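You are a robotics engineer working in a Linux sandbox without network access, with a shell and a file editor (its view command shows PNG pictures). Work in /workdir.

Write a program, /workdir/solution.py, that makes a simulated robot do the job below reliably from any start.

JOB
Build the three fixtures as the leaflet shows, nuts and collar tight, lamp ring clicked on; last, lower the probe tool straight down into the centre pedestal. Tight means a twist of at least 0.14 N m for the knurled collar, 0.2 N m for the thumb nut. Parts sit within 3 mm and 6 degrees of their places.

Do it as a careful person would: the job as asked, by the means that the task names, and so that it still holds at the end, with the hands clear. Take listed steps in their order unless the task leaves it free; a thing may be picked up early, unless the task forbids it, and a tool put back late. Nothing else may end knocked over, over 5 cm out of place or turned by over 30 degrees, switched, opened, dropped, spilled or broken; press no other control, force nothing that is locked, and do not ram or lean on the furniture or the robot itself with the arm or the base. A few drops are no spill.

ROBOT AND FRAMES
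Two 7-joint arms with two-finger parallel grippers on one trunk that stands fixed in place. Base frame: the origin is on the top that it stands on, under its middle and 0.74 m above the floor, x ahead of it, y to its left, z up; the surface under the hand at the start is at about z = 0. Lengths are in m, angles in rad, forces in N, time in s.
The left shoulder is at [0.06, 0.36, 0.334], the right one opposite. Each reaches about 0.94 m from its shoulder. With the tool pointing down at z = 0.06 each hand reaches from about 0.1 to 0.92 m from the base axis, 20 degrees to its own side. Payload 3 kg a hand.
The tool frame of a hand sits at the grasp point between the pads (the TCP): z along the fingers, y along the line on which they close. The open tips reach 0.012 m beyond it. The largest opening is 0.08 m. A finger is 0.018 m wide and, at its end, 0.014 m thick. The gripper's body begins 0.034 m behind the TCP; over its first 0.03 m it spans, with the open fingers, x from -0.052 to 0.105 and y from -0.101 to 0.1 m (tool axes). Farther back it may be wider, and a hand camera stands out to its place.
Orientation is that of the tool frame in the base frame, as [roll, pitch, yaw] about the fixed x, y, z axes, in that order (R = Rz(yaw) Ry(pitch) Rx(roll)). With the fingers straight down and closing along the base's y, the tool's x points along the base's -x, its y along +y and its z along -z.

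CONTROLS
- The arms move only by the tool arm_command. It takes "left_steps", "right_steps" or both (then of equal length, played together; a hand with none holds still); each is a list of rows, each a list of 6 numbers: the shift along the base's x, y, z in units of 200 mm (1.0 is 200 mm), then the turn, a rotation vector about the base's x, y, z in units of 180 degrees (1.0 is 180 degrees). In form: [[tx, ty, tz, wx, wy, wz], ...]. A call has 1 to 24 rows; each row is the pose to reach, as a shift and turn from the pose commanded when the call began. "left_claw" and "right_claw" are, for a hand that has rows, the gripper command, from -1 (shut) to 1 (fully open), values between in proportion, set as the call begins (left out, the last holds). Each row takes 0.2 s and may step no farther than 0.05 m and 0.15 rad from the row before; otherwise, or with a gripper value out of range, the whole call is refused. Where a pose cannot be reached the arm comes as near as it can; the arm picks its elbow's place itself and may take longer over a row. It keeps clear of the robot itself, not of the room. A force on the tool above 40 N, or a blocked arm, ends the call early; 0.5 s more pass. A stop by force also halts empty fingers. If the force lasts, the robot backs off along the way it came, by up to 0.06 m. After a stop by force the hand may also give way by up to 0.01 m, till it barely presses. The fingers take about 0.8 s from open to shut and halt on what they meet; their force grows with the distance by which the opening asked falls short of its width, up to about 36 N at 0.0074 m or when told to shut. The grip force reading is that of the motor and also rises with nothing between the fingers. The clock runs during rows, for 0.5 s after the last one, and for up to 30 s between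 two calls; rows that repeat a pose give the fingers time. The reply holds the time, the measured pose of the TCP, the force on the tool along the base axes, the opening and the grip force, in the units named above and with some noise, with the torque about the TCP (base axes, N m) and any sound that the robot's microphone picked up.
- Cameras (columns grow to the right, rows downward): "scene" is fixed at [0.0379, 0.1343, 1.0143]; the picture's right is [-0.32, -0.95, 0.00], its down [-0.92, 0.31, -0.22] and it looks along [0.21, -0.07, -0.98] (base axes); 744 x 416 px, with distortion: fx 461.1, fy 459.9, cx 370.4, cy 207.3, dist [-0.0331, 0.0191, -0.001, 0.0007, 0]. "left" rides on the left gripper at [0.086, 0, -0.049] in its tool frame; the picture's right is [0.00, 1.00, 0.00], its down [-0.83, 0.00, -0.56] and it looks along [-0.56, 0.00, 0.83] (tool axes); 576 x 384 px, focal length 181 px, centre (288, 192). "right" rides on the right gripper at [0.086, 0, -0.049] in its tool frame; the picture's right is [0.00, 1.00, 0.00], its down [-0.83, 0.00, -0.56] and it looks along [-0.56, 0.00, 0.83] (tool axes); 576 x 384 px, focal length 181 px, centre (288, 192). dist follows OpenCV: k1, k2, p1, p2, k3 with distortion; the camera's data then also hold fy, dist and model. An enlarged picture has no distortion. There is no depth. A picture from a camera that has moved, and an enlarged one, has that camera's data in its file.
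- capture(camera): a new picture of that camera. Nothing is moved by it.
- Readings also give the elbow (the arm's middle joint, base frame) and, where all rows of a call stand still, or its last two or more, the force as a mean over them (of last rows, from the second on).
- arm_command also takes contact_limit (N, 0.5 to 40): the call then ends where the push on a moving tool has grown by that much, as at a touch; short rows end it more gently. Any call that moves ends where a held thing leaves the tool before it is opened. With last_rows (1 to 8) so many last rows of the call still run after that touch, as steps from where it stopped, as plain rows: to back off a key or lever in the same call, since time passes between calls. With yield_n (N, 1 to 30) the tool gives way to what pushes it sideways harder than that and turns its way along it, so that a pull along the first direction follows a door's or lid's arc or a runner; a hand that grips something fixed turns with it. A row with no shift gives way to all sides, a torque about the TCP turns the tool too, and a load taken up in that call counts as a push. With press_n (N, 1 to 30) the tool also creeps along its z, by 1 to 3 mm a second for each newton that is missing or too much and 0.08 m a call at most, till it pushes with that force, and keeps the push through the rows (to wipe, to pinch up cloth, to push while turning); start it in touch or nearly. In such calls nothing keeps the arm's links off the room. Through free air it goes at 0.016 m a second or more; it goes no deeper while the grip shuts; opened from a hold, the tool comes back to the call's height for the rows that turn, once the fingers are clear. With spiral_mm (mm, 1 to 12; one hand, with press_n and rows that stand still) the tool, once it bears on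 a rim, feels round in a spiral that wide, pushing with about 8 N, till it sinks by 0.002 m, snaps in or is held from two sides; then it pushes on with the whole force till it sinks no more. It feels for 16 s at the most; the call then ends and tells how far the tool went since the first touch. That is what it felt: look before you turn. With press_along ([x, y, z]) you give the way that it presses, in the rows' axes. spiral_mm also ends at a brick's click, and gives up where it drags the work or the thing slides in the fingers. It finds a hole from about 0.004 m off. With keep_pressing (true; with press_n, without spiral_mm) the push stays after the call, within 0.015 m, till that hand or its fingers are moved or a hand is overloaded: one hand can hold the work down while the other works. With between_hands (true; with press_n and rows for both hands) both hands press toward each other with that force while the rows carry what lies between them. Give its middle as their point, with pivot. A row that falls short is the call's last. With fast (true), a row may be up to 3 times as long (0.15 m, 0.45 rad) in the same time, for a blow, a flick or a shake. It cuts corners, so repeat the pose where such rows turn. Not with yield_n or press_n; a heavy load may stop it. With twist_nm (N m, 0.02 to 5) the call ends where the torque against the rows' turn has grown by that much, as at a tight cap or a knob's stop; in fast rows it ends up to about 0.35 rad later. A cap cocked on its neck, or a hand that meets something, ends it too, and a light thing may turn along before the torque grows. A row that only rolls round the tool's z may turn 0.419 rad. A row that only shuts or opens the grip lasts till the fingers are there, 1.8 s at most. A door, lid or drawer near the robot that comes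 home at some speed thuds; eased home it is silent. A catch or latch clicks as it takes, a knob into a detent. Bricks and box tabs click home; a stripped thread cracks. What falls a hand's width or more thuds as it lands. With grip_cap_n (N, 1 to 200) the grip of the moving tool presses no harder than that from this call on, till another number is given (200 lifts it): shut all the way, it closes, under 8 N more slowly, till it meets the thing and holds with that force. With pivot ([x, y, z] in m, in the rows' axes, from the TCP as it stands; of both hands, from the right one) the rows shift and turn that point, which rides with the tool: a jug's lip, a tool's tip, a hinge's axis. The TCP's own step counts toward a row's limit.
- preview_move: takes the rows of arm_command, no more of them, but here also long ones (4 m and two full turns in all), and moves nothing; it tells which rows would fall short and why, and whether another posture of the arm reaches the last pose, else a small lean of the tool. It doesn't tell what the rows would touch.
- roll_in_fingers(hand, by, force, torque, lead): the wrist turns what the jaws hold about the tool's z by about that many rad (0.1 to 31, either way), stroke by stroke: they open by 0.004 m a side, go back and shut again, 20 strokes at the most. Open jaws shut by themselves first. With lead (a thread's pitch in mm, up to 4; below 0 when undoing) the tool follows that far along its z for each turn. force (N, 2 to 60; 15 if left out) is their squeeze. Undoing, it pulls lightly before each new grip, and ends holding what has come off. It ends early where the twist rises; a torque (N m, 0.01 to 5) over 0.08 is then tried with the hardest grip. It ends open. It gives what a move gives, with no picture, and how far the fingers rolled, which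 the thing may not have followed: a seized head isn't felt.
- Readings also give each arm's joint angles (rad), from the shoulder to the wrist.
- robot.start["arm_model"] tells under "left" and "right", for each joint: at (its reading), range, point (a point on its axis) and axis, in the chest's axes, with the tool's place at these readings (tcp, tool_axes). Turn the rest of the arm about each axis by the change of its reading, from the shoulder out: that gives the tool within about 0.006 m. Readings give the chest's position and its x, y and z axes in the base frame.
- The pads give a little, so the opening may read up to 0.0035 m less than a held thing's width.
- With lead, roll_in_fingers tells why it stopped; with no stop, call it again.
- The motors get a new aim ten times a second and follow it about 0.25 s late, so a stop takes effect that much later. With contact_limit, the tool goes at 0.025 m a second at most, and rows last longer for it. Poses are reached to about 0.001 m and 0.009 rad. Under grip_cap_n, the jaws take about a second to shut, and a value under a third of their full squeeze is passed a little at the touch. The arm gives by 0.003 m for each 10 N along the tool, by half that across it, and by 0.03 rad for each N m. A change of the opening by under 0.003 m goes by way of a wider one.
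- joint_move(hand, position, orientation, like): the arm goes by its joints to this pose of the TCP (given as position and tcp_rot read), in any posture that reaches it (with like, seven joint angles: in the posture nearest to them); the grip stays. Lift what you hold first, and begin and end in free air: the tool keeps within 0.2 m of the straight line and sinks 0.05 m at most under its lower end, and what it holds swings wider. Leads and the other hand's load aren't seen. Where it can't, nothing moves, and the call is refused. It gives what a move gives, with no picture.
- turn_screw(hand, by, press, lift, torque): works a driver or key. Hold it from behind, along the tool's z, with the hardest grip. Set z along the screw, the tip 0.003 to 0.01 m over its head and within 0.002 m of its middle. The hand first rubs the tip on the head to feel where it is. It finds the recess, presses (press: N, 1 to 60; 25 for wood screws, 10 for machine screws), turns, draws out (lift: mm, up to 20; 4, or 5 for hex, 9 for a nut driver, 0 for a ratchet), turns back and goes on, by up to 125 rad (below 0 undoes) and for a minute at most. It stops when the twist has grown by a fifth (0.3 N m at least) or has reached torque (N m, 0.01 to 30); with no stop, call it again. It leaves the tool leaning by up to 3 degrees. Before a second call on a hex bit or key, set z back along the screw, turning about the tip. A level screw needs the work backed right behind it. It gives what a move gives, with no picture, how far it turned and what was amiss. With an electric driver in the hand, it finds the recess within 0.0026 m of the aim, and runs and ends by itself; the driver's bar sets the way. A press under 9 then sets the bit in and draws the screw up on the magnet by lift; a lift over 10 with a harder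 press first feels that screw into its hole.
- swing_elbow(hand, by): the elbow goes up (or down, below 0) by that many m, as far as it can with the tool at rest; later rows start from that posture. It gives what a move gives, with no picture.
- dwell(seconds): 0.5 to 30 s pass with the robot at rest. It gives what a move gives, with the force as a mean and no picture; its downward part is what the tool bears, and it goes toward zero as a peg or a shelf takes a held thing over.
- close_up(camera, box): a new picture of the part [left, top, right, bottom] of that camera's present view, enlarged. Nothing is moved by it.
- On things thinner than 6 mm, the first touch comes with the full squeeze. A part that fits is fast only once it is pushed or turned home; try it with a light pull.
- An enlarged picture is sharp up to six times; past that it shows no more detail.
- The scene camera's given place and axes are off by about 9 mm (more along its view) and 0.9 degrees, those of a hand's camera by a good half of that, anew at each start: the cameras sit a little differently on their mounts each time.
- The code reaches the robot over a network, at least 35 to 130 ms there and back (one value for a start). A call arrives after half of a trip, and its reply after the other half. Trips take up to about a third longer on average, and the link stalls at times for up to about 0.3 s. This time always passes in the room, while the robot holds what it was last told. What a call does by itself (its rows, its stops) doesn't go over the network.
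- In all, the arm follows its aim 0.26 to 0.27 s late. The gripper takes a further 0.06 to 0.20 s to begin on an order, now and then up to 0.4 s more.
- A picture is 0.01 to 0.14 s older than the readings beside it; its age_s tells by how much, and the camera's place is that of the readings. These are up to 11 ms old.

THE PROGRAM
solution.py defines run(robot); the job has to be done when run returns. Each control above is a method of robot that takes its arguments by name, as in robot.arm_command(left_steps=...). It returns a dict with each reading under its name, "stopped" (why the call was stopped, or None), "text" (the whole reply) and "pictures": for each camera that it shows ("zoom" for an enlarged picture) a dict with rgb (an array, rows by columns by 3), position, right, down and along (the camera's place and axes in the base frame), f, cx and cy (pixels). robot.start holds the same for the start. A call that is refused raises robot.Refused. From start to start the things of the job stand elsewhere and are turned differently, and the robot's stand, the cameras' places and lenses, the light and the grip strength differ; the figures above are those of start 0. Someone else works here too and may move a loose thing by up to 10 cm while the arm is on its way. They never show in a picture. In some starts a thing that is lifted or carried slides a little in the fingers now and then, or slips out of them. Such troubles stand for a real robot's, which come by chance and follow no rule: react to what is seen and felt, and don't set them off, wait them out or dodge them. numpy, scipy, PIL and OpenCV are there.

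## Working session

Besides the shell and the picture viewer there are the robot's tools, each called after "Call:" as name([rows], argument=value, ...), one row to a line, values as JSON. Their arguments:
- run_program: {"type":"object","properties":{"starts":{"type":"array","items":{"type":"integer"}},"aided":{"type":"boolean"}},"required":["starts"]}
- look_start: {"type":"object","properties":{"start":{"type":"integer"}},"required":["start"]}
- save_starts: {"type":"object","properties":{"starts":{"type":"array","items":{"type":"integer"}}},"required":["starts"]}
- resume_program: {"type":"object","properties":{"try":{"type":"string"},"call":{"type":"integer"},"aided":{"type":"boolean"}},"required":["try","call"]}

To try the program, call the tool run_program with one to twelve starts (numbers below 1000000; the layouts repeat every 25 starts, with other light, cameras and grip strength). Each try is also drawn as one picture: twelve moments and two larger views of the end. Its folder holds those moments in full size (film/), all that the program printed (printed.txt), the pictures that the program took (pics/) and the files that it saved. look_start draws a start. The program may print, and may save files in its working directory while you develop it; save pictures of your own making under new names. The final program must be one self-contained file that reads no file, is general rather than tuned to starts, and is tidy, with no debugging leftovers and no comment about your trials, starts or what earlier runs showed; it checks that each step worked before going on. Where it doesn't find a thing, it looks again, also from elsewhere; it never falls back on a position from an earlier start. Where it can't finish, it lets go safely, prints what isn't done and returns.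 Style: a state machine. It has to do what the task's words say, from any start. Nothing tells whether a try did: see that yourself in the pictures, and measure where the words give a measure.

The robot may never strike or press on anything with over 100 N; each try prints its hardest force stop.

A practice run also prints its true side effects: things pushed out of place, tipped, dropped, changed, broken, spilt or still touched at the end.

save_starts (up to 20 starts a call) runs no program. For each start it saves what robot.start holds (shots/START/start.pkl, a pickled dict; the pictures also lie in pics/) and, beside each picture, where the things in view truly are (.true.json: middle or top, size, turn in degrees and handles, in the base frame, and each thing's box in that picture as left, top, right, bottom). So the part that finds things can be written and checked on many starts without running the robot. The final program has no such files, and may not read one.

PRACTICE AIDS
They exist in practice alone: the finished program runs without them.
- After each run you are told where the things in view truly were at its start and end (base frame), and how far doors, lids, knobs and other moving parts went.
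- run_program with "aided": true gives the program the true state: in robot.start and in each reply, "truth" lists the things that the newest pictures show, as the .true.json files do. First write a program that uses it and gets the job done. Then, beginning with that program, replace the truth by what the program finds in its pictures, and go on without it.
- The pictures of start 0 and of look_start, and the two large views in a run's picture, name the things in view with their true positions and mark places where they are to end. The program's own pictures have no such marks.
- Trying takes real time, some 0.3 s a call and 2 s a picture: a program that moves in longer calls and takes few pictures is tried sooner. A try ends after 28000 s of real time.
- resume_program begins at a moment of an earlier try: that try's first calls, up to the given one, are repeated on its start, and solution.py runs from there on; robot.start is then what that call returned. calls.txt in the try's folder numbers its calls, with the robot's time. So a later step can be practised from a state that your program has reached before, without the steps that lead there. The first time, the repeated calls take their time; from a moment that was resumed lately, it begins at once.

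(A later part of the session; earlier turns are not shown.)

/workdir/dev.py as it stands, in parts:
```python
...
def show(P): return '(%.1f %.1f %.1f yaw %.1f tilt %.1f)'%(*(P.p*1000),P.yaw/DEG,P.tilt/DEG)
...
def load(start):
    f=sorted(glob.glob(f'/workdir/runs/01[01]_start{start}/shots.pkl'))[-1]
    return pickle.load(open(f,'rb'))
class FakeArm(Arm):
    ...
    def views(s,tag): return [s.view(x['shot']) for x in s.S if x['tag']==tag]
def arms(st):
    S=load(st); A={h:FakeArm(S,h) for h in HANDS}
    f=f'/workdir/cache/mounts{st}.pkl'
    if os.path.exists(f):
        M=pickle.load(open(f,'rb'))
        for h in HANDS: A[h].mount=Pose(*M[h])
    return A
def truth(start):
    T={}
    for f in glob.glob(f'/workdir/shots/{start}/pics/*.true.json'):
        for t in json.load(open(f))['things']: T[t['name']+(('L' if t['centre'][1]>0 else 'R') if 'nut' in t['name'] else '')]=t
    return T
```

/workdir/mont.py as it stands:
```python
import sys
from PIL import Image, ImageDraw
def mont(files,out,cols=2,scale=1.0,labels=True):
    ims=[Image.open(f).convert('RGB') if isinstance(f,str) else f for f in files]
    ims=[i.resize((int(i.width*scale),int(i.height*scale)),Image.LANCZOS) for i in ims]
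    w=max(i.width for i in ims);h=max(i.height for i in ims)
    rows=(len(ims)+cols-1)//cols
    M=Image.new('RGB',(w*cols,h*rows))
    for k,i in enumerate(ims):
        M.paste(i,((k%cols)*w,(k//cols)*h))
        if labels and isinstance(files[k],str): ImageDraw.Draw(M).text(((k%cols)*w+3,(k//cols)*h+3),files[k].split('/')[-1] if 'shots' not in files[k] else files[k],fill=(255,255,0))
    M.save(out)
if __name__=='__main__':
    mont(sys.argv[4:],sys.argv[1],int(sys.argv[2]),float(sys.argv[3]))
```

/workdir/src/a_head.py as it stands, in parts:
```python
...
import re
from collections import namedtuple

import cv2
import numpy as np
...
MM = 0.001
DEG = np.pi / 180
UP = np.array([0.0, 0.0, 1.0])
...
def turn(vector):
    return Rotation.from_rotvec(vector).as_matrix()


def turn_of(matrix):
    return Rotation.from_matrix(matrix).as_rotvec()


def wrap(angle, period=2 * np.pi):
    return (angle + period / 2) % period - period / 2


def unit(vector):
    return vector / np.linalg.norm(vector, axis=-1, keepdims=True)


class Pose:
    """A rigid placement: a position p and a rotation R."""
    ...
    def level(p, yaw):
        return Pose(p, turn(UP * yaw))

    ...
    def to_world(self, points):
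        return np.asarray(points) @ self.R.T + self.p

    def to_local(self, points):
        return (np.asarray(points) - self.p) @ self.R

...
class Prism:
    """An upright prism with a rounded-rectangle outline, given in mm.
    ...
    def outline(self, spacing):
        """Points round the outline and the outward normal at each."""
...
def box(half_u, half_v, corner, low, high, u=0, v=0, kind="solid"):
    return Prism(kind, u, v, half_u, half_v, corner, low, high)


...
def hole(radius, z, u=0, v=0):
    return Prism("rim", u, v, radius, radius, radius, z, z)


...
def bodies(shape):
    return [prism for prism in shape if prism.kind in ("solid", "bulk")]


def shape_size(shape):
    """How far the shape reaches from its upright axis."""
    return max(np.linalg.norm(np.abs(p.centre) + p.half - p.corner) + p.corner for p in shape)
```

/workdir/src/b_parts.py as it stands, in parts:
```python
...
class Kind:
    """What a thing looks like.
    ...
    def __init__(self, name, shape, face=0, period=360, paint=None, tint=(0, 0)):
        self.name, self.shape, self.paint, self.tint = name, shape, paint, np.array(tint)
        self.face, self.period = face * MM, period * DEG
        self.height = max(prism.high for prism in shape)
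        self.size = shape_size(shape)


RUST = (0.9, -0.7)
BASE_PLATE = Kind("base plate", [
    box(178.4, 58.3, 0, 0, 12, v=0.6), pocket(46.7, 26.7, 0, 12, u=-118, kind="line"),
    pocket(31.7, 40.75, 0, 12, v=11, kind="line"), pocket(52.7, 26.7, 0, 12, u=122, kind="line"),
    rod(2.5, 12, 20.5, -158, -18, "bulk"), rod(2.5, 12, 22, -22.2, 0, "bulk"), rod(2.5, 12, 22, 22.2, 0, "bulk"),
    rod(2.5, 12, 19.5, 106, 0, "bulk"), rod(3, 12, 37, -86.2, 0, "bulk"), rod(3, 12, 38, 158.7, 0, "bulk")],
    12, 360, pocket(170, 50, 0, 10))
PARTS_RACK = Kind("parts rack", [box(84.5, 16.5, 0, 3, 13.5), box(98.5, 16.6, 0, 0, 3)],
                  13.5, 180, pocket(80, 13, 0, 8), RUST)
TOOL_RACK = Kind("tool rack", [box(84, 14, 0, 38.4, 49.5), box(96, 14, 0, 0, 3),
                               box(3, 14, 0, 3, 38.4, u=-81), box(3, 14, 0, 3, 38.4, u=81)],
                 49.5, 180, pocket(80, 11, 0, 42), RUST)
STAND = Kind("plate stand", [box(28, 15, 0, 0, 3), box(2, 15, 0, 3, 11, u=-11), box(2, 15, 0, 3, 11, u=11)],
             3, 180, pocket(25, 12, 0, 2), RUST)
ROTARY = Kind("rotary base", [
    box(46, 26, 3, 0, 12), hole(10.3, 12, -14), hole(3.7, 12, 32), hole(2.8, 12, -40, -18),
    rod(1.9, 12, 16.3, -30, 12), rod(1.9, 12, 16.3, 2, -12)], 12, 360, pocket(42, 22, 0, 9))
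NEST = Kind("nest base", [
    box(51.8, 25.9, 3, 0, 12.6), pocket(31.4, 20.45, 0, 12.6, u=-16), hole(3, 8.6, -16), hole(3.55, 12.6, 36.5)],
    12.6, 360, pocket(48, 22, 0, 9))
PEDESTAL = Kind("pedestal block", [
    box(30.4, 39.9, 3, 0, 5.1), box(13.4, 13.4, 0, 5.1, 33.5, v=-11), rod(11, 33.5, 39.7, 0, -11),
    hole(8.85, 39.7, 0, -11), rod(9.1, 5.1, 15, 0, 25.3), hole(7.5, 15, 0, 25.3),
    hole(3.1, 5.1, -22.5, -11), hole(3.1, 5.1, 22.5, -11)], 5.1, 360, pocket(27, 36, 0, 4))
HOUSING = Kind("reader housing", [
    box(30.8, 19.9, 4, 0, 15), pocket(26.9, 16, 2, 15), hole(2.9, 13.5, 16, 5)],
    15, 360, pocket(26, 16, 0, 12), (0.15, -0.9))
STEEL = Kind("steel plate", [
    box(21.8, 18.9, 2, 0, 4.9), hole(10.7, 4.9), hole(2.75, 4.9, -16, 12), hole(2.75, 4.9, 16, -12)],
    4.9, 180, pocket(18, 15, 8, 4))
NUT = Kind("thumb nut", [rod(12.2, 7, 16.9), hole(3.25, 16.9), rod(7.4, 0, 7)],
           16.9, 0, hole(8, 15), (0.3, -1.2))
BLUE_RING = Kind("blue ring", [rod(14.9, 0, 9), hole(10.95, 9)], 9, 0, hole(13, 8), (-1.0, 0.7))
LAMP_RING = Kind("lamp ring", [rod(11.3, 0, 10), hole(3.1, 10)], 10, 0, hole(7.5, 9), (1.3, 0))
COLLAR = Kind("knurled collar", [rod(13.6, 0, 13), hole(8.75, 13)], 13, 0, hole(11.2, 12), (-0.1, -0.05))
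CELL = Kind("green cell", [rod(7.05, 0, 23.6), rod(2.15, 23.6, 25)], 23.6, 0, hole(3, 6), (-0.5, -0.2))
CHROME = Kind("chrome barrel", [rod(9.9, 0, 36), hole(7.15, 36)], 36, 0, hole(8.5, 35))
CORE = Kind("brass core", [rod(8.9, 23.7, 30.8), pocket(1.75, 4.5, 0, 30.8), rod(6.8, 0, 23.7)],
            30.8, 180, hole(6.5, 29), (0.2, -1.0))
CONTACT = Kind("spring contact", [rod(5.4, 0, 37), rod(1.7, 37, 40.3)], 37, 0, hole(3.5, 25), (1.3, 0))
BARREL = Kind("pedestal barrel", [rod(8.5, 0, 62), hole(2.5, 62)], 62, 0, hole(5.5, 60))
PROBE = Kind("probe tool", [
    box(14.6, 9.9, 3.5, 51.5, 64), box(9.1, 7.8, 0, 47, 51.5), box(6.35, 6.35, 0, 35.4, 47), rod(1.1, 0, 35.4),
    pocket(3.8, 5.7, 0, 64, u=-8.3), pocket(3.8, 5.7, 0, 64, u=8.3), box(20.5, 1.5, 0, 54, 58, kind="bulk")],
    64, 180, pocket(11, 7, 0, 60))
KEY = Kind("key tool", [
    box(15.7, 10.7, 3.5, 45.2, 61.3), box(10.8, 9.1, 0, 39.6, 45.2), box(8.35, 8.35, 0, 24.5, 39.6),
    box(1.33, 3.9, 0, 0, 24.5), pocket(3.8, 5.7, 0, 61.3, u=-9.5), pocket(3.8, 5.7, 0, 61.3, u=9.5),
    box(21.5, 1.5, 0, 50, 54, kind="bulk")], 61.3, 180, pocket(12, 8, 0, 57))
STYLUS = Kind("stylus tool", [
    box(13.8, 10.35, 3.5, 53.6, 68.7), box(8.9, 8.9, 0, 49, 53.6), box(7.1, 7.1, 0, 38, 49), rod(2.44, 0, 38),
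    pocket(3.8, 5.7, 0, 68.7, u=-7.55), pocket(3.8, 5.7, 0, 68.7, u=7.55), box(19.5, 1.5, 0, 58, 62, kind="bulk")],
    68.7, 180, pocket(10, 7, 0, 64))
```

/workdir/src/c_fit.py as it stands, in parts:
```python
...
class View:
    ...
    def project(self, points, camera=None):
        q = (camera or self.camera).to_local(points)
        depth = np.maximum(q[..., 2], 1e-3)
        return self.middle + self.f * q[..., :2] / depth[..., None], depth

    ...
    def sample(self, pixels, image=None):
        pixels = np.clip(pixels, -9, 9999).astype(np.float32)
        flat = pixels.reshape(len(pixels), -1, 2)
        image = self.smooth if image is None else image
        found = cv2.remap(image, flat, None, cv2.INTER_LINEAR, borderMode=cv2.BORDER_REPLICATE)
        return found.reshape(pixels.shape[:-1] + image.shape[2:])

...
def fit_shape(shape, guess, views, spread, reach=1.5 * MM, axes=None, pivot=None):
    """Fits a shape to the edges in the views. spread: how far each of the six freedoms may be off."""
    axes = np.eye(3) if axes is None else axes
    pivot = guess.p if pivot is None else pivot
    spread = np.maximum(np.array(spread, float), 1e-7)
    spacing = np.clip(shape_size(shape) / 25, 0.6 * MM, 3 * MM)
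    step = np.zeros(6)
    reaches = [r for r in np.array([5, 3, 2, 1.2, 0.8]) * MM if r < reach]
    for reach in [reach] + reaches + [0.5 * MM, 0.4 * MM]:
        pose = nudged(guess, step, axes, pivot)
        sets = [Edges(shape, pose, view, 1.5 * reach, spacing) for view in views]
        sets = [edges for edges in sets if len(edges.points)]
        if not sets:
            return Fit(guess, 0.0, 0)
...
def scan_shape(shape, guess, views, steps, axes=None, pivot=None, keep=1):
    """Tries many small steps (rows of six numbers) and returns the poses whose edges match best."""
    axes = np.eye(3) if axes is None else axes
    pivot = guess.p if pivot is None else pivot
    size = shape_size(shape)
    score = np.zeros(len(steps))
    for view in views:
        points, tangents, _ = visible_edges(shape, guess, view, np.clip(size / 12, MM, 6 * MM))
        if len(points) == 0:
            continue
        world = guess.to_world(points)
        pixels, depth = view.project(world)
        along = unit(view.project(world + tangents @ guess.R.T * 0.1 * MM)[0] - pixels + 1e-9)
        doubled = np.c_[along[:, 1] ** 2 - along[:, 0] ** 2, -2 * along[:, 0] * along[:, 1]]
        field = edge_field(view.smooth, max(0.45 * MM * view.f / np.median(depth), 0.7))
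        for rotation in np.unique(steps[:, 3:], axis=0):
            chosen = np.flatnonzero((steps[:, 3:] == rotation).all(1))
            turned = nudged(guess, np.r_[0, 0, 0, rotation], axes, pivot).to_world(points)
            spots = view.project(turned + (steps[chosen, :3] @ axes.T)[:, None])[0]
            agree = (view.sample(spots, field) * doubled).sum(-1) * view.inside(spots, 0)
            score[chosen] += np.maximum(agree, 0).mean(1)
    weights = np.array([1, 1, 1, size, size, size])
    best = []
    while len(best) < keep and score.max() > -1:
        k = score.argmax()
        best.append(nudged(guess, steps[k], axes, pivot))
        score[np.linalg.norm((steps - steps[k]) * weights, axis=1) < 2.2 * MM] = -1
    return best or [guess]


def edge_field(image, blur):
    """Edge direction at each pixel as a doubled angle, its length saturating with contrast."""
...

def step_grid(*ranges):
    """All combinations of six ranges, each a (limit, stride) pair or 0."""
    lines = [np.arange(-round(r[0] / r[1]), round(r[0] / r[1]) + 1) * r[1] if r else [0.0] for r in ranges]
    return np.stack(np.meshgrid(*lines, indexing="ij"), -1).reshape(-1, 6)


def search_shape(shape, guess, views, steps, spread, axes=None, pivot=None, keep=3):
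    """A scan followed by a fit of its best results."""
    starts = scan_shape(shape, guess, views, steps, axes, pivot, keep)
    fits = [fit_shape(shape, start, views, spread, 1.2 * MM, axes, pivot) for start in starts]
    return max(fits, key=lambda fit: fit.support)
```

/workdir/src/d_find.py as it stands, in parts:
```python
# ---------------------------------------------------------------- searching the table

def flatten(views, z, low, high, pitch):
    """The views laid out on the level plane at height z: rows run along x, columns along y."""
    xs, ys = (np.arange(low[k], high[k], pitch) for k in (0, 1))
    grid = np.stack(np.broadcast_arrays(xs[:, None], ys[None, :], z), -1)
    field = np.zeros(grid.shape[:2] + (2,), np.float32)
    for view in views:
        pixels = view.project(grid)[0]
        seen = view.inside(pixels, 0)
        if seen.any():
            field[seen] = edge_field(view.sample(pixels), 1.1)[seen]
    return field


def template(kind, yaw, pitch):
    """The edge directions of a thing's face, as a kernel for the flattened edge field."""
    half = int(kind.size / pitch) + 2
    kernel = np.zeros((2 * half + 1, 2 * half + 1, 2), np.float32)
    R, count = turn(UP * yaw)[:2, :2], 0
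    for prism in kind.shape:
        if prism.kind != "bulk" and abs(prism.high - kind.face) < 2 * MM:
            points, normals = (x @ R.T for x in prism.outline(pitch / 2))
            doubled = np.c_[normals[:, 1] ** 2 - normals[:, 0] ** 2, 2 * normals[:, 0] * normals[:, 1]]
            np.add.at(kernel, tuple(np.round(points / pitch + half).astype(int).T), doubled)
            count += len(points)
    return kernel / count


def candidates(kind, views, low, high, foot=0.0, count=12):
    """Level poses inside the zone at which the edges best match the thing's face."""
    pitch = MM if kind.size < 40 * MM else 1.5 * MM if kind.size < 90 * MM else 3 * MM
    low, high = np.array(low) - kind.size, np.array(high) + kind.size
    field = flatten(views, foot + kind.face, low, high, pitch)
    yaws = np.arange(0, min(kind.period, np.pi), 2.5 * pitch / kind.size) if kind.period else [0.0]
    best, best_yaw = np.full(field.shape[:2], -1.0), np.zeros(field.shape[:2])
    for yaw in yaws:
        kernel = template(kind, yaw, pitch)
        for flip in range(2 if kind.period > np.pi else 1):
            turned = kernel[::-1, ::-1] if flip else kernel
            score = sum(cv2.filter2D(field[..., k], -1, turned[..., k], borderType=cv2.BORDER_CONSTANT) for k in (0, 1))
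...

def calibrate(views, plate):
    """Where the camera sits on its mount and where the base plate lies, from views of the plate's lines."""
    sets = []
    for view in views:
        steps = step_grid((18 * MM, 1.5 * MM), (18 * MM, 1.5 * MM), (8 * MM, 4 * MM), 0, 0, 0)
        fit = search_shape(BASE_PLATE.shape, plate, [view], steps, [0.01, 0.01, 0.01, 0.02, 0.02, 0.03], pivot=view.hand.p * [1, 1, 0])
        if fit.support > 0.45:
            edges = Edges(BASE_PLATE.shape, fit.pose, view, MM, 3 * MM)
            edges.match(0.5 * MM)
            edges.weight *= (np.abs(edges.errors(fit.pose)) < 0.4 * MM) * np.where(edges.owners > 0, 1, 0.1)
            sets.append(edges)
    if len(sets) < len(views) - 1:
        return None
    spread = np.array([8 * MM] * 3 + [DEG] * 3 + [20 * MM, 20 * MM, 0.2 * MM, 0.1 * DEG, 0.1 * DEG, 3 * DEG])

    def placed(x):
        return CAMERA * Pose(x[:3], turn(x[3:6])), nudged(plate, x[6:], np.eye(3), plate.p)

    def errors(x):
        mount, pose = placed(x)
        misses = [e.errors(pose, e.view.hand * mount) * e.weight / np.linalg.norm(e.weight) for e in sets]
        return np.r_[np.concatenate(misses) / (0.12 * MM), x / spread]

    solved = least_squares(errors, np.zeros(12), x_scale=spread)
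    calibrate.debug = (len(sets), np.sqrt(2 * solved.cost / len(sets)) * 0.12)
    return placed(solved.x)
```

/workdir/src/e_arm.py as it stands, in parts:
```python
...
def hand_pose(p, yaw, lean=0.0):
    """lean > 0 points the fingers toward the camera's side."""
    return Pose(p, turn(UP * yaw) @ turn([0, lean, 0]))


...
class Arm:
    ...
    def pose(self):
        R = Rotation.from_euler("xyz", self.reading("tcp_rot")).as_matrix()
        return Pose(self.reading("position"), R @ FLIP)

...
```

View /workdir/v/a.png

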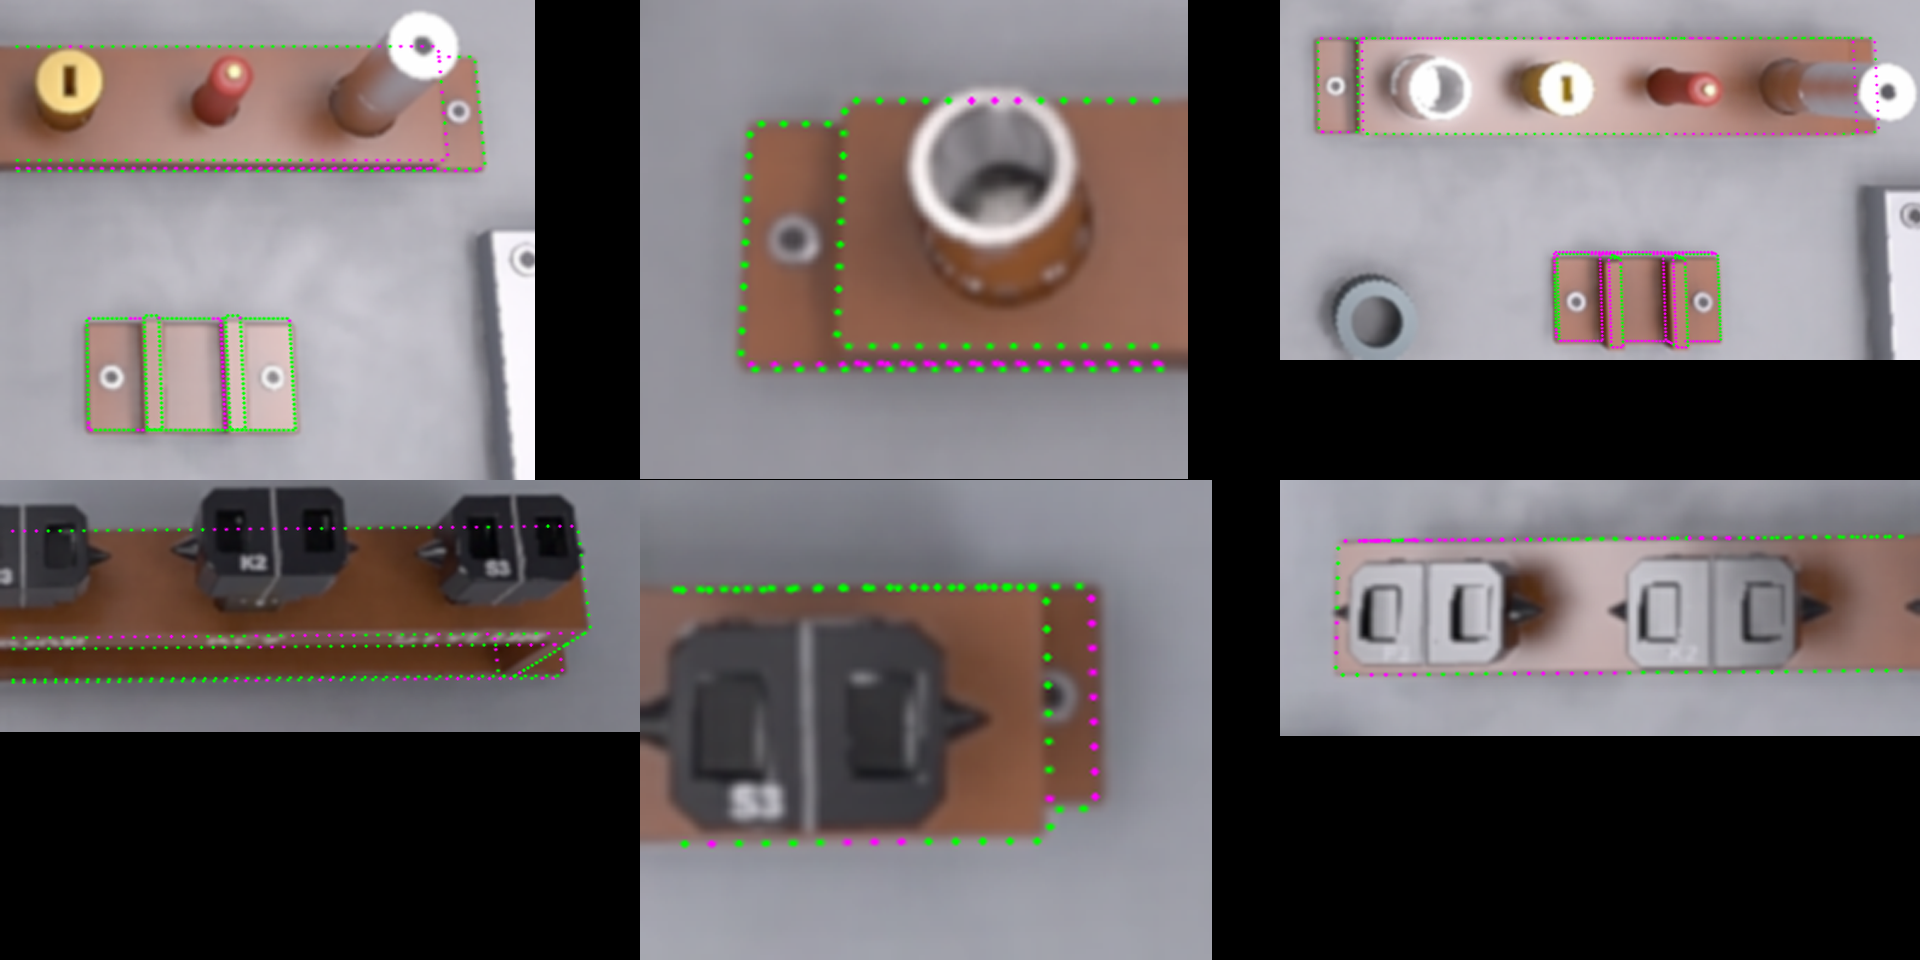

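```bash
cd /workdir && python3 - <<'E'
a=open('src/a_head.py').read()
a+='''def moved(shape, u, z):
    """A copy of the shape, shifted by so many mm."""
    return [Prism(p.kind, p.centre[0] / MM + u, p.centre[1] / MM, *p.half / MM, p.corner / MM, p.low / MM + z, p.high / MM + z)
            for p in shape]


def skin(shape):
    """Points spread over the walls and tops of a shape."""
    points = []
    for prism in bodies(shape):
        rim = prism.outline(3 * MM)[0]
        for z in np.linspace(prism.low, prism.high, int((prism.high - prism.low) / (8 * MM)) + 2):
            points.append(np.c_[rim, np.full(len(rim), z)])
        top = step_grid(*((half, 8 * MM) for half in prism.half), 0) + np.r_[prism.centre, prism.high]
        points.append(top[prism.distance(top) < 1e-6])
    return np.vstack(points)


def distance(shape, points):
    """Signed distance of each point from the shape."""
    return np.min([prism.distance(points) for prism in bodies(shape)], 0)


def step_grid(*ranges):
    """All combinations of the ranges, each a (limit, stride) pair or 0."""
    lines = [np.arange(-round(r[0] / r[1]), round(r[0] / r[1]) + 1) * r[1] if r else [0.0] for r in ranges]
    return np.stack(np.meshgrid(*lines, indexing="ij"), -1).reshape(-1, len(ranges))


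'''
open('src/a_head.py','w').write(a)
c=open('src/c_fit.py').read()
old=c[c.index('def step_grid'):c.index('def search_shape')]
c=c.replace(old,'').replace("np.clip(size / 12, MM, 6 * MM)","max(size / 14, MM)").replace("np.clip(shape_size(shape) / 25, 0.6 * MM, 3 * MM)","np.clip(shape_size(shape) / 25, 0.6 * MM, 5 * MM)")
open('src/c_fit.py','w').write(c)
b=open('src/b_parts.py').read()
b=b.replace("        self.size = shape_size(shape)\n","        self.size = shape_size(shape)\n        self.skin = skin(shape)\n")
b=b.replace("RUST = (0.9, -0.7)","RUST, BRASS, RED = (0.6, -0.38), (0.22, -0.7), (1.2, 0.08)")
b=b.replace("hole(8, 15), (0.3, -1.2))","hole(8, 15), BRASS)").replace("(-1.0, 0.7))","(-0.68, 0.56))").replace("(1.3, 0))","RED)").replace("(0.2, -1.0))","BRASS)").replace("(0.15, -0.9))","(0.12, -0.7))").replace(", (-0.1, -0.05))",")").replace("hole(3, 6), (-0.5, -0.2))","hole(3, 22))")
b=b.replace("box(96, 14, 0, 0, 3)","box(98, 14, 0, 0, 3)")
b=b.replace('STAND = Kind(','LEAFLET = Kind("leaflet", [box(210, 148.5, 0, -1, 0, v=148.5)])\nLEAFLET_SLOPE = 63 * DEG\nSTAND = Kind(')
b+='''# What each rack holds: the part, its place along the rack and the height of its foot.
SLOTS = {PARTS_RACK: ((CHROME, -63, 4), (CORE, -21, 4), (CONTACT, 21, 4), (BARREL, 63, 4)),
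         TOOL_RACK: ((PROBE, -56, 14.5), (KEY, 0, 25.5), (STYLUS, 56, 12))}


class Thing:
    """A thing of some kind and where it was last seen."""

    def __init__(self, kind, pose):
        self.kind, self.pose = kind, pose

    @property
    def points(self):
        return self.pose.to_world(self.kind.skin)


'''
open('src/b_parts.py','w').write(b)
d=open('src/d_find.py').read()
old=d[:d.index('def calibrate')]
new='''# ---------------------------------------------------------------- searching the table

def tint_match(kind, colours, view):
    """How well colours (0 to 255) agree with the kind's tint, from 0 to 1."""
    logs = np.log(colours + 8) - view.grey
    tints = logs[..., ::2] - logs[..., 1:2]
    if not kind.tint.any():
        return np.clip(2 - np.linalg.norm(tints, axis=-1) / 0.16, 0, 1)
    way = unit(kind.tint)
    along, across = tints @ way, np.abs(tints @ [-way[1], way[0]])
    return np.clip(along / (0.25 * kind.tint @ way), 0, 1) * np.clip(2 - across / (0.22 * np.abs(along) + 0.02), 0, 1)


def tint_share(kind, pose, views):
    """The share of the thing's surface that shows its colour."""
    xy = kind.paint.outline(kind.size / 8)[0]
    points = pose.to_world(np.c_[xy, np.full(len(xy), kind.paint.high)])
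    shares = [np.zeros(1)]
    for view in views:
        pixels = view.project(points)[0]
        shares.append(tint_match(kind, view.sample(pixels), view)[view.inside(pixels)])
    return np.concatenate(shares).mean()


def flatten(kind, views, z, low, high, pitch):
    """Edge directions and tint of the views on the level plane at height z; rows run along x."""
    xs, ys = (np.arange(low[k], high[k], pitch) for k in (0, 1))
    grid = np.stack(np.broadcast_arrays(xs[:, None], ys[None, :], z), -1)
    layers = np.zeros((3,) + grid.shape[:2], np.float32)
    for view in views:
        pixels = view.project(grid)[0]
        seen = view.inside(pixels, -0.5)
        if seen.any():
            image = view.sample(pixels)
            layers[:2, seen] = edge_field(image, 1.1)[seen].T
            layers[2, seen] = tint_match(kind, image[seen], view)
    return layers


def template(kind, yaw, pitch):
    """What the layers of flatten() hold at the thing's face."""
    half = int(kind.size / pitch) + 2
    kernel = np.zeros((2 * half + 1, 2 * half + 1, 3), np.float32)
    R = turn(UP * yaw)[:2, :2]
    face = [p.outline(pitch / 2) for p in kind.shape if p.kind != "bulk" and abs(p.high - kind.face) < 2 * MM]
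    points, normals = (np.vstack(x) @ R.T for x in zip(*face))
    doubled = np.c_[normals[:, 1] ** 2 - normals[:, 0] ** 2, 2 * normals[:, 0] * normals[:, 1]]
    np.add.at(kernel[..., :2], tuple(np.round(points / pitch + half).astype(int).T), doubled / len(points))
    points = kind.paint.outline(pitch)[0] @ R.T
    np.add.at(kernel[..., 2], tuple(np.round(points / pitch + half).astype(int).T), 0.5 / len(points))
    return kernel


def candidates(kind, views, zone, foot=0.0, count=12):
    """Level poses in the zone (two corners) at which edges and tint best match the thing's face."""
    pitch = MM if kind.size < 25 * MM else 1.5 * MM if kind.size < 90 * MM else 3 * MM
    low, high = np.min(zone, 0) - kind.size, np.max(zone, 0) + kind.size
    layers = flatten(kind, views, foot + kind.face, low, high, pitch)
    yaws = np.arange(0, kind.period, 2.5 * pitch / kind.size) if kind.period else np.zeros(1)
    best, best_yaw = np.zeros(layers.shape[1:]), np.zeros(layers.shape[1:])
    for yaw in yaws:
        kernel = template(kind, yaw, pitch)
        score = sum(cv2.filter2D(layers[k], -1, kernel[..., k], borderType=cv2.BORDER_CONSTANT) for k in range(3))
        best_yaw[score > best] = yaw
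        best = np.maximum(best, score)
    radius = int(0.3 * kind.size / pitch) + 2
    for _ in range(count):
        i, j = np.unravel_index(best.argmax(), best.shape)
        if best[i, j] < 0.5:
            return
        yield Pose.level(np.r_[low + np.array([i, j]) * pitch, foot], best_yaw[i, j])
        best[max(i - radius, 0):i + radius + 1, max(j - radius, 0):j + radius + 1] = 0


def clashes(kind, pose, things):
    """Whether a thing at this pose would stand in, or right under, one of the others."""
    points = pose.to_world(kind.skin[::3])
    for other in things:
        local = other.pose.to_local(points)
        if other.kind is LEAFLET:
            inside = (np.abs(local[:, 0]) < 0.215) & (local[:, 2] < 0)
        else:
            inside = distance(other.kind.shape, local) < -2 * MM
        if inside.mean() > 0.08:
            return True
    return False


def half_turns(kind, pose):
    return [pose, pose * Pose.level((0, 0, 0), np.pi)] if kind.period > np.pi else [pose]


def find_loose(kind, views, zone, things, foot=0.0):
    """The best fit of a loose part that rests at the height foot, or None."""
    spread = [3 * MM, 3 * MM, 0.2 * MM, 0.002, 0.002, 0.1]
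    if kind is STEEL:
        spread[2:5] = 10 * MM, 0.3, 0.3
    starts = (pose for pose in candidates(kind, views, zone, foot)
              if tint_share(kind, pose, views) > 0.5 and not clashes(kind, pose, things))
    fits = []
    for start in islice(starts, 3):
        fits += [fit_shape(kind.shape, pose, views, spread, 2 * MM) for pose in half_turns(kind, start)]
        if max(fit.support for fit in fits) > 0.72:
            break
    return max((fit for fit in fits if fit.support > 0.42), key=lambda fit: fit.support, default=None)


def find_rack(kind, views, zone, things):
    """The best fit of a rack together with what it holds, or None."""
    shape = kind.shape + [prism for part, u, z in SLOTS.get(kind, ()) for prism in moved(part.shape, u, z)]
    steps = step_grid((27 * MM, 1.5 * MM), (18 * MM, 1.5 * MM), 0, 0, 0, (3 * DEG, 1.5 * DEG))
    starts = (pose for pose in candidates(kind, views, zone)
              if tint_share(kind, pose, views) > 0.25 and not clashes(kind, pose, things))
    fits = [search_shape(shape, start * Pose.level((0, 0, 0), yaw), views, steps,
                         [3 * MM, 3 * MM, 0.2 * MM, 0.002, 0.002, 0.05], start.R, keep=1)
            for start in islice(starts, 2) for yaw in ((0, np.pi) if kind in SLOTS else (0,))]
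    return max((fit for fit in fits if fit.support > 0.4), key=lambda fit: fit.support, default=None)


def find_leaflet(views, plate):
    """The leaflet, which stands beyond the base plate and faces the robot, or None."""
    guess = plate * Pose((0, 0.17, 0), turn([LEAFLET_SLOPE, 0, 0]))
    steps = step_grid((0.2, 4 * MM), (0.075, 3 * MM), 0, 0, 0, (18 * DEG, DEG))
    spread = [5 * MM, 5 * MM, 0.3 * MM, 0.02, 0.002, 0.03]
    starts = scan_shape(LEAFLET.shape, guess, views, steps, plate.R, keep=4)
    fit = max((fit_shape(LEAFLET.shape, start, views, spread, 4 * MM, plate.R) for start in starts), key=lambda f: f.support)
    return fit if fit.support > 0.4 else None


'''
d=d.replace(old,new); open('src/d_find.py','w').write(d)
a=open('src/a_head.py').read().replace("from collections import namedtuple\n","from collections import namedtuple\nfrom itertools import islice\n"); open('src/a_head.py','w').write(a)
E
cat > t2.py <<'E'
from dev import *
import time,sys
cv2.setNumThreads(1)
for st in map(int,sys.argv[1:]):
    A=arms(st); T=truth(st); t0=time.time()
    plate=Pose.level((0.31,-0.05,0),-90*DEG); things=[Thing(BASE_PLATE,plate)]
    f=find_leaflet(A['left'].views('full')+A['right'].views('full'),plate)
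    out=['leaf %s %.2f %.0fs'%(show(f.pose),f.support,time.time()-t0) if f else 'NO LEAFLET']
    if f: things.append(Thing(LEAFLET,f.pose))
    for h,ks in {'left':[PARTS_RACK,NUT,BLUE_RING,LAMP_RING,ROTARY,STEEL,STAND,CELL,COLLAR],'right':[TOOL_RACK,NUT,HOUSING,PEDESTAL,NEST]}.items():
        a=A[h]; V=a.views('tile'); zone=np.array([(0.08,0.0),(0.53,0.52*a.side)])
        for k in ks:
            t=time.time()
            f=(find_rack if k in(PARTS_RACK,TOOL_RACK,STAND) else find_loose)(k,V,zone,[x for x in things if not(k is STAND and x.kind is STEEL)])
            if not f: out.append('NO '+k.name); continue
            things.append(Thing(k,f.pose))
            for part,u,z in SLOTS.get(k,()): things.append(Thing(part,f.pose*Pose((u*MM,0,z*MM))))
            tr=T.get(k.name+(h[0].upper() if k is NUT else ''))
            tp={'parts rack':(0.405,0.225),'tool rack':(0.405,-0.325),'plate stand':(0.33,0.213)}.get(k.name, tr and tr['centre'][:2])
            if tp is None: out.append('nut(%.0f %.0f) %.2f'%(*f.pose.p[:2]*1000,f.support)); continue
            e=np.linalg.norm(f.pose.p[:2]-tp)*1000; dy=wrap(f.pose.yaw-(tr['yaw'] if tr else -90)*DEG,k.period if k not in SLOTS else 2*np.pi)/DEG if k.period else 0
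            out.append('%s %.2f'%(k.name[:5],f.support)+(' ERR %.0f/%.0f'%(e,dy) if e>2 or abs(dy)>2 else '')+(' tilt %.0f/%d z%.0f/%.0f'%(f.pose.tilt/DEG,tr['tilt'],f.pose.p[2]*1000+2.5,tr['centre'][2]*1000) if k is STEEL else ''))
    print(st,'; '.join(out),'%.0fs'%(time.time()-t0),flush=True)
E
export OMP_NUM_THREADS=1; (python3 t2.py 0 1 2 3 4 5 > cache/a.txt 2>&1 &  python3 t2.py 6 7 8 9 10 11 > cache/b.txt 2>&1; wait); cat cache/a.txt cache/b.txt
```

```text
0 leaf (466.5 47.4 0.2 yaw -99.7 tilt 61.3) 0.91 4s; parts 0.86; nut(490 369) 0.93; blue  0.91; lamp  0.98; rotar 0.74; steel 0.99 tilt 4/0 z11/14; NO plate stand; green 0.82; knurl 0.74; tool  0.82; nut(501 -333) 0.87; reade 0.93; pedes 0.80; nest  0.56 ERR 4/-0 49s
1 leaf (508.3 -130.5 0.0 yaw -87.9 tilt 62.1) 0.75 6s; parts 0.87; nut(494 354) 0.95; blue  0.99; lamp  0.95; rotar 0.86; steel 1.00 tilt 3/0 z-0/3; plate 0.81; green 0.75; knurl 0.55; tool  0.82; nut(495 -373) 0.89; reade 0.92; pedes 0.74; nest  0.79 55s
2 leaf (463.0 56.2 0.1 yaw -95.2 tilt 62.6) 0.84 5s; parts 0.85; nut(367 416) 0.99; blue  0.95; lamp  0.85; rotar 0.81; steel 0.88 ERR 2/-0 tilt 4/5 z-1/5; plate 0.70; green 0.92; knurl 0.84; tool  0.81; nut(325 -501) 0.96; reade 0.92; pedes 0.81; nest  0.97 55s
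3 leaf (496.2 17.6 0.1 yaw -87.2 tilt 62.9) 0.91 5s; parts 0.89; nut(484 378) 0.94; blue  1.00; lamp  0.97; rotar 0.86; steel 0.95 tilt 1/4 z-1/4; plate 0.76; green 0.83; knurl 0.91; tool  0.74; nut(463 -377) 0.97; reade 0.87; pedes 0.76; nest  0.95 52s
4 leaf (510.4 42.4 0.1 yaw -101.1 tilt 61.6) 0.86 5s; parts 0.87; thumb 1.00; blue  0.96; nut(224 348) 0.96; rotar 0.88; steel 0.94 tilt 2/0 z-4/3; plate 0.85; green 0.85; knurl 0.83; tool  0.80; nut(291 -462) 0.95; reade 0.88 ERR 0/-180; pedes 0.70; nest  0.83 55s
5 leaf (465.0 37.5 0.1 yaw -84.9 tilt 62.4) 0.93 5s; parts 0.87; nut(409 401) 0.97; blue  1.00; lamp  0.98; rotar 0.85; steel 0.72 tilt 10/13 z1/9; plate 0.73; green 0.96; knurl 0.96; tool  0.81; nut(500 -427) 0.95; reade 0.95; pedes 0.69; nest  0.89 57s
6 leaf (456.9 82.3 0.1 yaw -94.0 tilt 61.3) 0.87 6s; parts 0.87; nut(411 398) 0.99; blue  0.92; lamp  0.96; rotar 0.79; steel 0.84 tilt 11/5 z-5/4; plate 0.75; green 0.74; knurl 0.85; tool  0.75; nut(489 -393) 0.88; reade 0.91; pedes 0.75; nest  0.98 53s
7 leaf (489.3 68.0 0.1 yaw -80.2 tilt 62.2) 0.92 5s; parts 0.86; nut(481 349) 0.97; blue  0.99; lamp  0.93; rotar 0.80; steel 0.76 ERR 2/3 tilt 9/22 z1/11; plate 0.64; green 0.89; knurl 0.88; tool  0.74; nut(463 -381) 0.99; reade 0.92; pedes 0.68; nest  0.93 58s
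8 leaf (477.0 -42.9 0.1 yaw -85.4 tilt 61.6) 0.89 5s; parts 0.88; thumb 0.97; blue  0.93; lamp  0.98; rotar 0.77; steel 1.00 tilt 3/0 z11/14; NO plate stand; green 0.82; knurl 0.88; tool  0.77; thumb 0.95; nut(286 -335) 0.88; nut(198 -429) 0.75; nut(164 -237) 0.91 52s
9 leaf (479.0 -140.9 0.1 yaw -93.2 tilt 61.8) 0.70 6s; parts 0.89; nut(380 408) 0.99; blue  0.97; lamp  0.97; rotar 0.91; steel 0.82 tilt 20/23 z6/10; plate 0.66; green 0.83; knurl 0.93; tool  0.81; nut(319 -420) 0.98; reade 0.87; pedes 0.73; nest  0.90 55s
10 leaf (476.1 81.0 0.1 yaw -92.8 tilt 61.8) 0.85 5s; parts 0.89; thumb 0.97; blue  1.00; lamp  0.95; nut(169 148) 0.76; steel 0.99 tilt 8/5 z-0/4; plate 0.85; green 0.77; knurl 0.60; tool  0.80; nut(503 -418) 0.94; reade 0.96; pedes 0.74; nest  0.45 ERR 4/-1 53s
11 leaf (501.5 -20.7 0.1 yaw -83.6 tilt 63.2) 0.88 6s; parts 0.89; nut(426 355) 1.00; blue  0.91; lamp  0.98; rotar 0.84; steel 0.97 tilt 3/0 z-3/3; plate 0.86; green 0.86; knurl 0.85; tool  0.80; nut(519 -422) 0.91; reade 0.93; pedes 0.72; nest  0.82 64s
```

```bash
cd /workdir && sed -i 's/LEAFLET_SLOPE = 63/LEAFLET_SLOPE = 62/' src/b_parts.py && cat > kin.py <<'E'
from dev import *
from scipy.optimize import minimize
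DH=[(0,0.333,0),(0,0,-np.pi/2),(0,0.316,np.pi/2),(0.0825,0,np.pi/2),(-0.0825,0.384,-np.pi/2),(0,0,np.pi/2),(0.088,0,np.pi/2)]
LO=np.array([-2.862,-1.728,-2.862,0.105,-2.862,-0.576,-3.648]);HI=np.array([2.862,1.728,2.862,3.037,2.862,3.124,2.077])
def frames(q,side=1):
    qp=np.array([-side*q[0],q[1],-side*q[2],-q[3],-side*q[4],np.pi-q[5],-side*q[6]+np.pi/4]) 
    T=np.eye(4);F=[T]
    for (a,d,al),t in zip(DH,qp):
        c,s,ca,sa=np.cos(t),np.sin(t),np.cos(al),np.sin(al)
        T=T@np.array([[c,-s,0,a],[s*ca,c*ca,-sa,-sa*d],[s*sa,c*sa,ca,ca*d],[0,0,0,1]]);F.append(T)
    return F
def fk(q,side=1):
    T=frames(q,side)[-1]; return Pose(T[:3,3]+T[:3,2]*0.207,T[:3,:3]@turn([0,0,-np.pi/4])@np.diag([1,-1,-1.]))
CAPS=[(0,(-.06,0,.06),(0,0,.05),.085),(1,(0,0,-.25),(0,0,0),.062),(2,(0,0,-.07),(0,0,.07),.06),(3,(0,0,-.25),(0,0,-.07),.06),(4,(0,0,-.06),(0,0,.06),.06),(5,(0,0,-.31),(0,0,-.21),.06),(5,(0,.08,-.2),(0,.08,0),.045),(6,(0,0,-.05),(0,0,.02),.055),(7,(0,0,-.04),(0,0,.09),.05)]
def caps(q,side=1):
    F=frames(q,side);t=np.linspace(0,1,7)[:,None]
    return [((np.array(a)*(1-t)+np.array(b)*t)@F[i][:3,:3].T+F[i][:3,3],r) for i,a,b,r in CAPS]
def gaps(q,side=1):
    C=caps(q,side)
    return np.array([np.linalg.norm(C[i][0][:,None]-C[j][0],axis=-1).min()-C[i][1]-C[j][1] for i in(0,1,2,3) for j in(5,6,7,8)]+[C[j][0][:,2].min()-C[j][1]-0.05 for j in range(4,9)])
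def best(P,q0,side=1):
    def eq(x):
        T=fk(x[:7],side); return np.r_[(T.p-P.p)*5,turn_of(T.R@P.R.T)]
    def ineq(x): return np.r_[x[:7]-LO-x[7],HI-x[:7]-x[7],gaps(x[:7],side)*8-x[7]]
    r=minimize(lambda x:-x[7],np.r_[q0,0],method='SLSQP',constraints=[dict(type='eq',fun=eq),dict(type='ineq',fun=ineq)],options=dict(maxiter=60))
    return r.x,np.abs(eq(r.x)).max()<1e-3
if __name__=='__main__':
    S=pickle.load(open('shots/0/start.pkl','rb'))
    for h,s in(('left',1),('right',-1)):
        T=fk(S[h+'_joint angles'],s); print(show(T),S[h+'_position'])
    rng=np.random.default_rng(0)
    for r,lean in((0.128,30),(0.16,10)):
        P=hand_pose((r,0,0.016),np.pi,-lean*DEG); out=[]
        for i in range(40):
            x,ok=best(P,rng.uniform(LO,HI))
            if ok and x[7]>-0.05 and not any(np.abs(x-o).max()<0.3 for o in out): out.append(x)
        print(r,lean)
        for x in sorted(out,key=lambda x:-x[7]): print(x,'elbow',frames(x[:7])[4][:3,3],'wrist',frames(x[:7])[5][:3,3])
E
time python3 kin.py
```

```text
(440.7 -16.3 314.0 yaw 0.1 tilt 0.1) [0.5009, 0.3435, 0.3151]
(623.0 319.9 289.9 yaw 0.1 tilt 0.0) [0.6835, -0.0407, 0.2902]
0.128 30
[-2.03  1.27  1.1   3.   -1.57  1.53 -2.26  0.04] elbow [-0.07  0.31  0.39] wrist [0.18 0.07 0.22]
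0.16 10
[ 0.66  0.5  -0.94  3.02 -1.54 -0.36 -1.89  0.02] elbow [ 0.19 -0.07  0.59] wrist [0.17 0.08 0.22]
[-1.02  0.29  0.49  3.05 -1.64  0.22 -2.02 -0.02] elbow [0.12 0.12 0.62] wrist [0.16 0.08 0.23]
real	0m29.676s
user	0m29.737s
sys	0m0.125s
```

```bash
cd /workdir && cat > t1.py <<'E'
from kin import *
import sys
rng=np.random.default_rng(int(sys.argv[1]))
seeds=[np.array(q) for q in ([-2.03,1.27,1.1,3,-1.57,1.53,-2.26],[0.66,0.5,-0.94,3.02,-1.54,-0.36,-1.89],[-1.02,.29,.49,3.05,-1.64,.22,-2.02],[0,0.7,0,2.6,-2.7,-0.3,0],[0,0.7,0,2.6,2.7,-0.3,0],[2.03,1.27,-1.1,3,1.57,1.53,1.5],[1.0,0.5,-.5,3,1.6,.2,1.5])]
for r,lean in eval(sys.argv[2]):
  for off in(-45,-25,0,25,45):
    P=hand_pose((r,0,0.016),np.pi+off*DEG,-lean*DEG); out=[]
    for q0 in seeds:
        x,ok=best(P,q0)
        if ok and not any(np.abs(x-o).max()<0.3 for o in out): out.append(x)
    print(r,lean,off,' | '.join(str(x) for x in sorted(out,key=lambda x:-x[7])[:2]),flush=True)
E
export OMP_NUM_THREADS=1; (python3 t1.py 0 "[(0.128,30),(0.14,20)]" > cache/a.txt & python3 t1.py 1 "[(0.15,30),(0.16,10),(0.18,0)]" > cache/b.txt; wait); cat cache/a.txt cache/b.txt
```

```text
0.128 30 -45 [ 0.93  0.7  -0.61  2.66 -2.72 -0.4  -0.87  0.14] | [ 0.47  0.62  0.03  2.66  2.72 -0.4   0.14  0.14]
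0.128 30 -25 [ 0.13  0.63  0.18  2.62  2.74 -0.45  0.27  0.12] | [ 0.65  0.68 -0.5   2.62 -2.74 -0.45 -0.68  0.12]
0.128 30 0 [-0.27  0.65  0.34  2.61  2.76 -0.48  0.45  0.1 ] | [ 0.27  0.65 -0.34  2.61 -2.76 -0.48 -0.45  0.1 ]
0.128 30 25 [-0.65  0.68  0.5   2.62  2.74 -0.45  0.68  0.12] | [-0.13  0.63 -0.18  2.62 -2.74 -0.45 -0.27  0.12]
0.128 30 45 [-0.93  0.7   0.61  2.66  2.72 -0.4   0.87  0.14] | [-0.32  0.62 -0.22  2.69 -2.51 -0.44 -0.39  0.14]
0.14 20 -45 [ 0.79  0.55 -0.62  2.75 -2.65 -0.26 -1.08  0.21] | [ 0.44  0.5   0.02  2.75  2.65 -0.26  0.17  0.21]
0.14 20 -25 [ 0.75  0.6  -0.76  2.78 -2.31 -0.35 -1.27  0.21] | [ 0.11  0.51  0.19  2.72  2.65 -0.3   0.36  0.21]
0.14 20 0 [ 0.43  0.56 -0.61  2.76 -2.36 -0.37 -0.96  0.21] | [-0.26  0.53  0.38  2.71  2.65 -0.33  0.61  0.21]
0.14 20 25 [ 0.06  0.52 -0.42  2.77 -2.37 -0.34 -0.7   0.21] | [-0.11  0.51 -0.19  2.72 -2.65 -0.3  -0.36  0.21]
0.14 20 45 [-0.23  0.49 -0.32  2.83 -2.24 -0.3  -0.67  0.21] | [-0.79  0.55  0.62  2.75  2.65 -0.26  1.08  0.21]
0.15 30 -45 [ 0.92  0.72 -0.63  2.6  -2.73 -0.45 -0.88  0.13] | [ 0.44  0.63  0.01  2.6   2.73 -0.45  0.08  0.13]
0.15 30 -25 [-1.78  1.24  1.16  2.96 -1.57  1.58 -2.47  0.08] | [ 0.13  0.64  0.14  2.56  2.79 -0.5   0.19  0.08]
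0.15 30 0 [-2.02  1.42  1.12  2.94 -1.57  1.65 -2.24  0.1 ] | [-0.25  0.66  0.31  2.54  2.81 -0.52  0.38  0.05]
0.15 30 25 [-2.24  1.45  1.06  2.96 -1.57  1.58 -2.02  0.08] | [-0.13  0.64 -0.14  2.56 -2.79 -0.5  -0.19  0.08]
0.15 30 45 [-0.44  0.63 -0.01  2.6  -2.73 -0.45 -0.08  0.13] | [-0.92  0.72  0.63  2.6   2.73 -0.45  0.88  0.13]
0.16 10 -45 [ 0.41  0.4  -0.03  2.81  2.63 -0.12  0.1   0.23] | [ 0.46  0.4  -0.47  2.81 -2.63 -0.12 -1.29  0.23]
0.16 10 -25 [ 0.16  0.4   0.13  2.79  2.61 -0.15  0.38  0.25] | [ 0.32  0.41 -0.41  2.79 -2.61 -0.15 -1.03  0.25]
0.16 10 0 [-0.11  0.41  0.29  2.78  2.6  -0.17  0.72  0.25] | [ 0.11  0.41 -0.29  2.78 -2.6  -0.17 -0.72  0.25]
0.16 10 25 [-0.32  0.41  0.41  2.79  2.61 -0.15  1.03  0.25] | [-0.16  0.4  -0.13  2.79 -2.61 -0.15 -0.38  0.25]
0.16 10 45 [-0.41  0.4   0.03  2.81 -2.63 -0.12 -0.1   0.23] | [-0.46  0.4   0.47  2.81  2.63 -0.12  1.29  0.23]
0.18 0 -45 [ 0.25  0.31 -0.02  2.84  2.67  0.01 -0.08  0.2 ] | [-0.25  0.31  0.02  2.84 -2.67  0.01 -1.49  0.2 ]
0.18 0 -25 [ 0.25  0.31 -0.02  2.84  2.67  0.01  0.27  0.2 ] | [-0.25  0.31  0.02  2.84 -2.67  0.01 -1.14  0.2 ]
0.18 0 0 [-0.25  0.31  0.02  2.84 -2.67  0.01 -0.71  0.2 ] | [ 0.25  0.31 -0.02  2.84  2.67  0.01  0.71  0.2 ]
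0.18 0 25 [-0.25  0.31  0.02  2.84 -2.67  0.01 -0.27  0.2 ] | [ 0.25  0.31 -0.02  2.84  2.67  0.01  1.14  0.2 ]
0.18 0 45 [-0.25  0.31  0.02  2.84 -2.67  0.01  0.08  0.2 ] | [ 0.25  0.31 -0.02  2.84  2.67  0.01  1.49  0.2 ]
```

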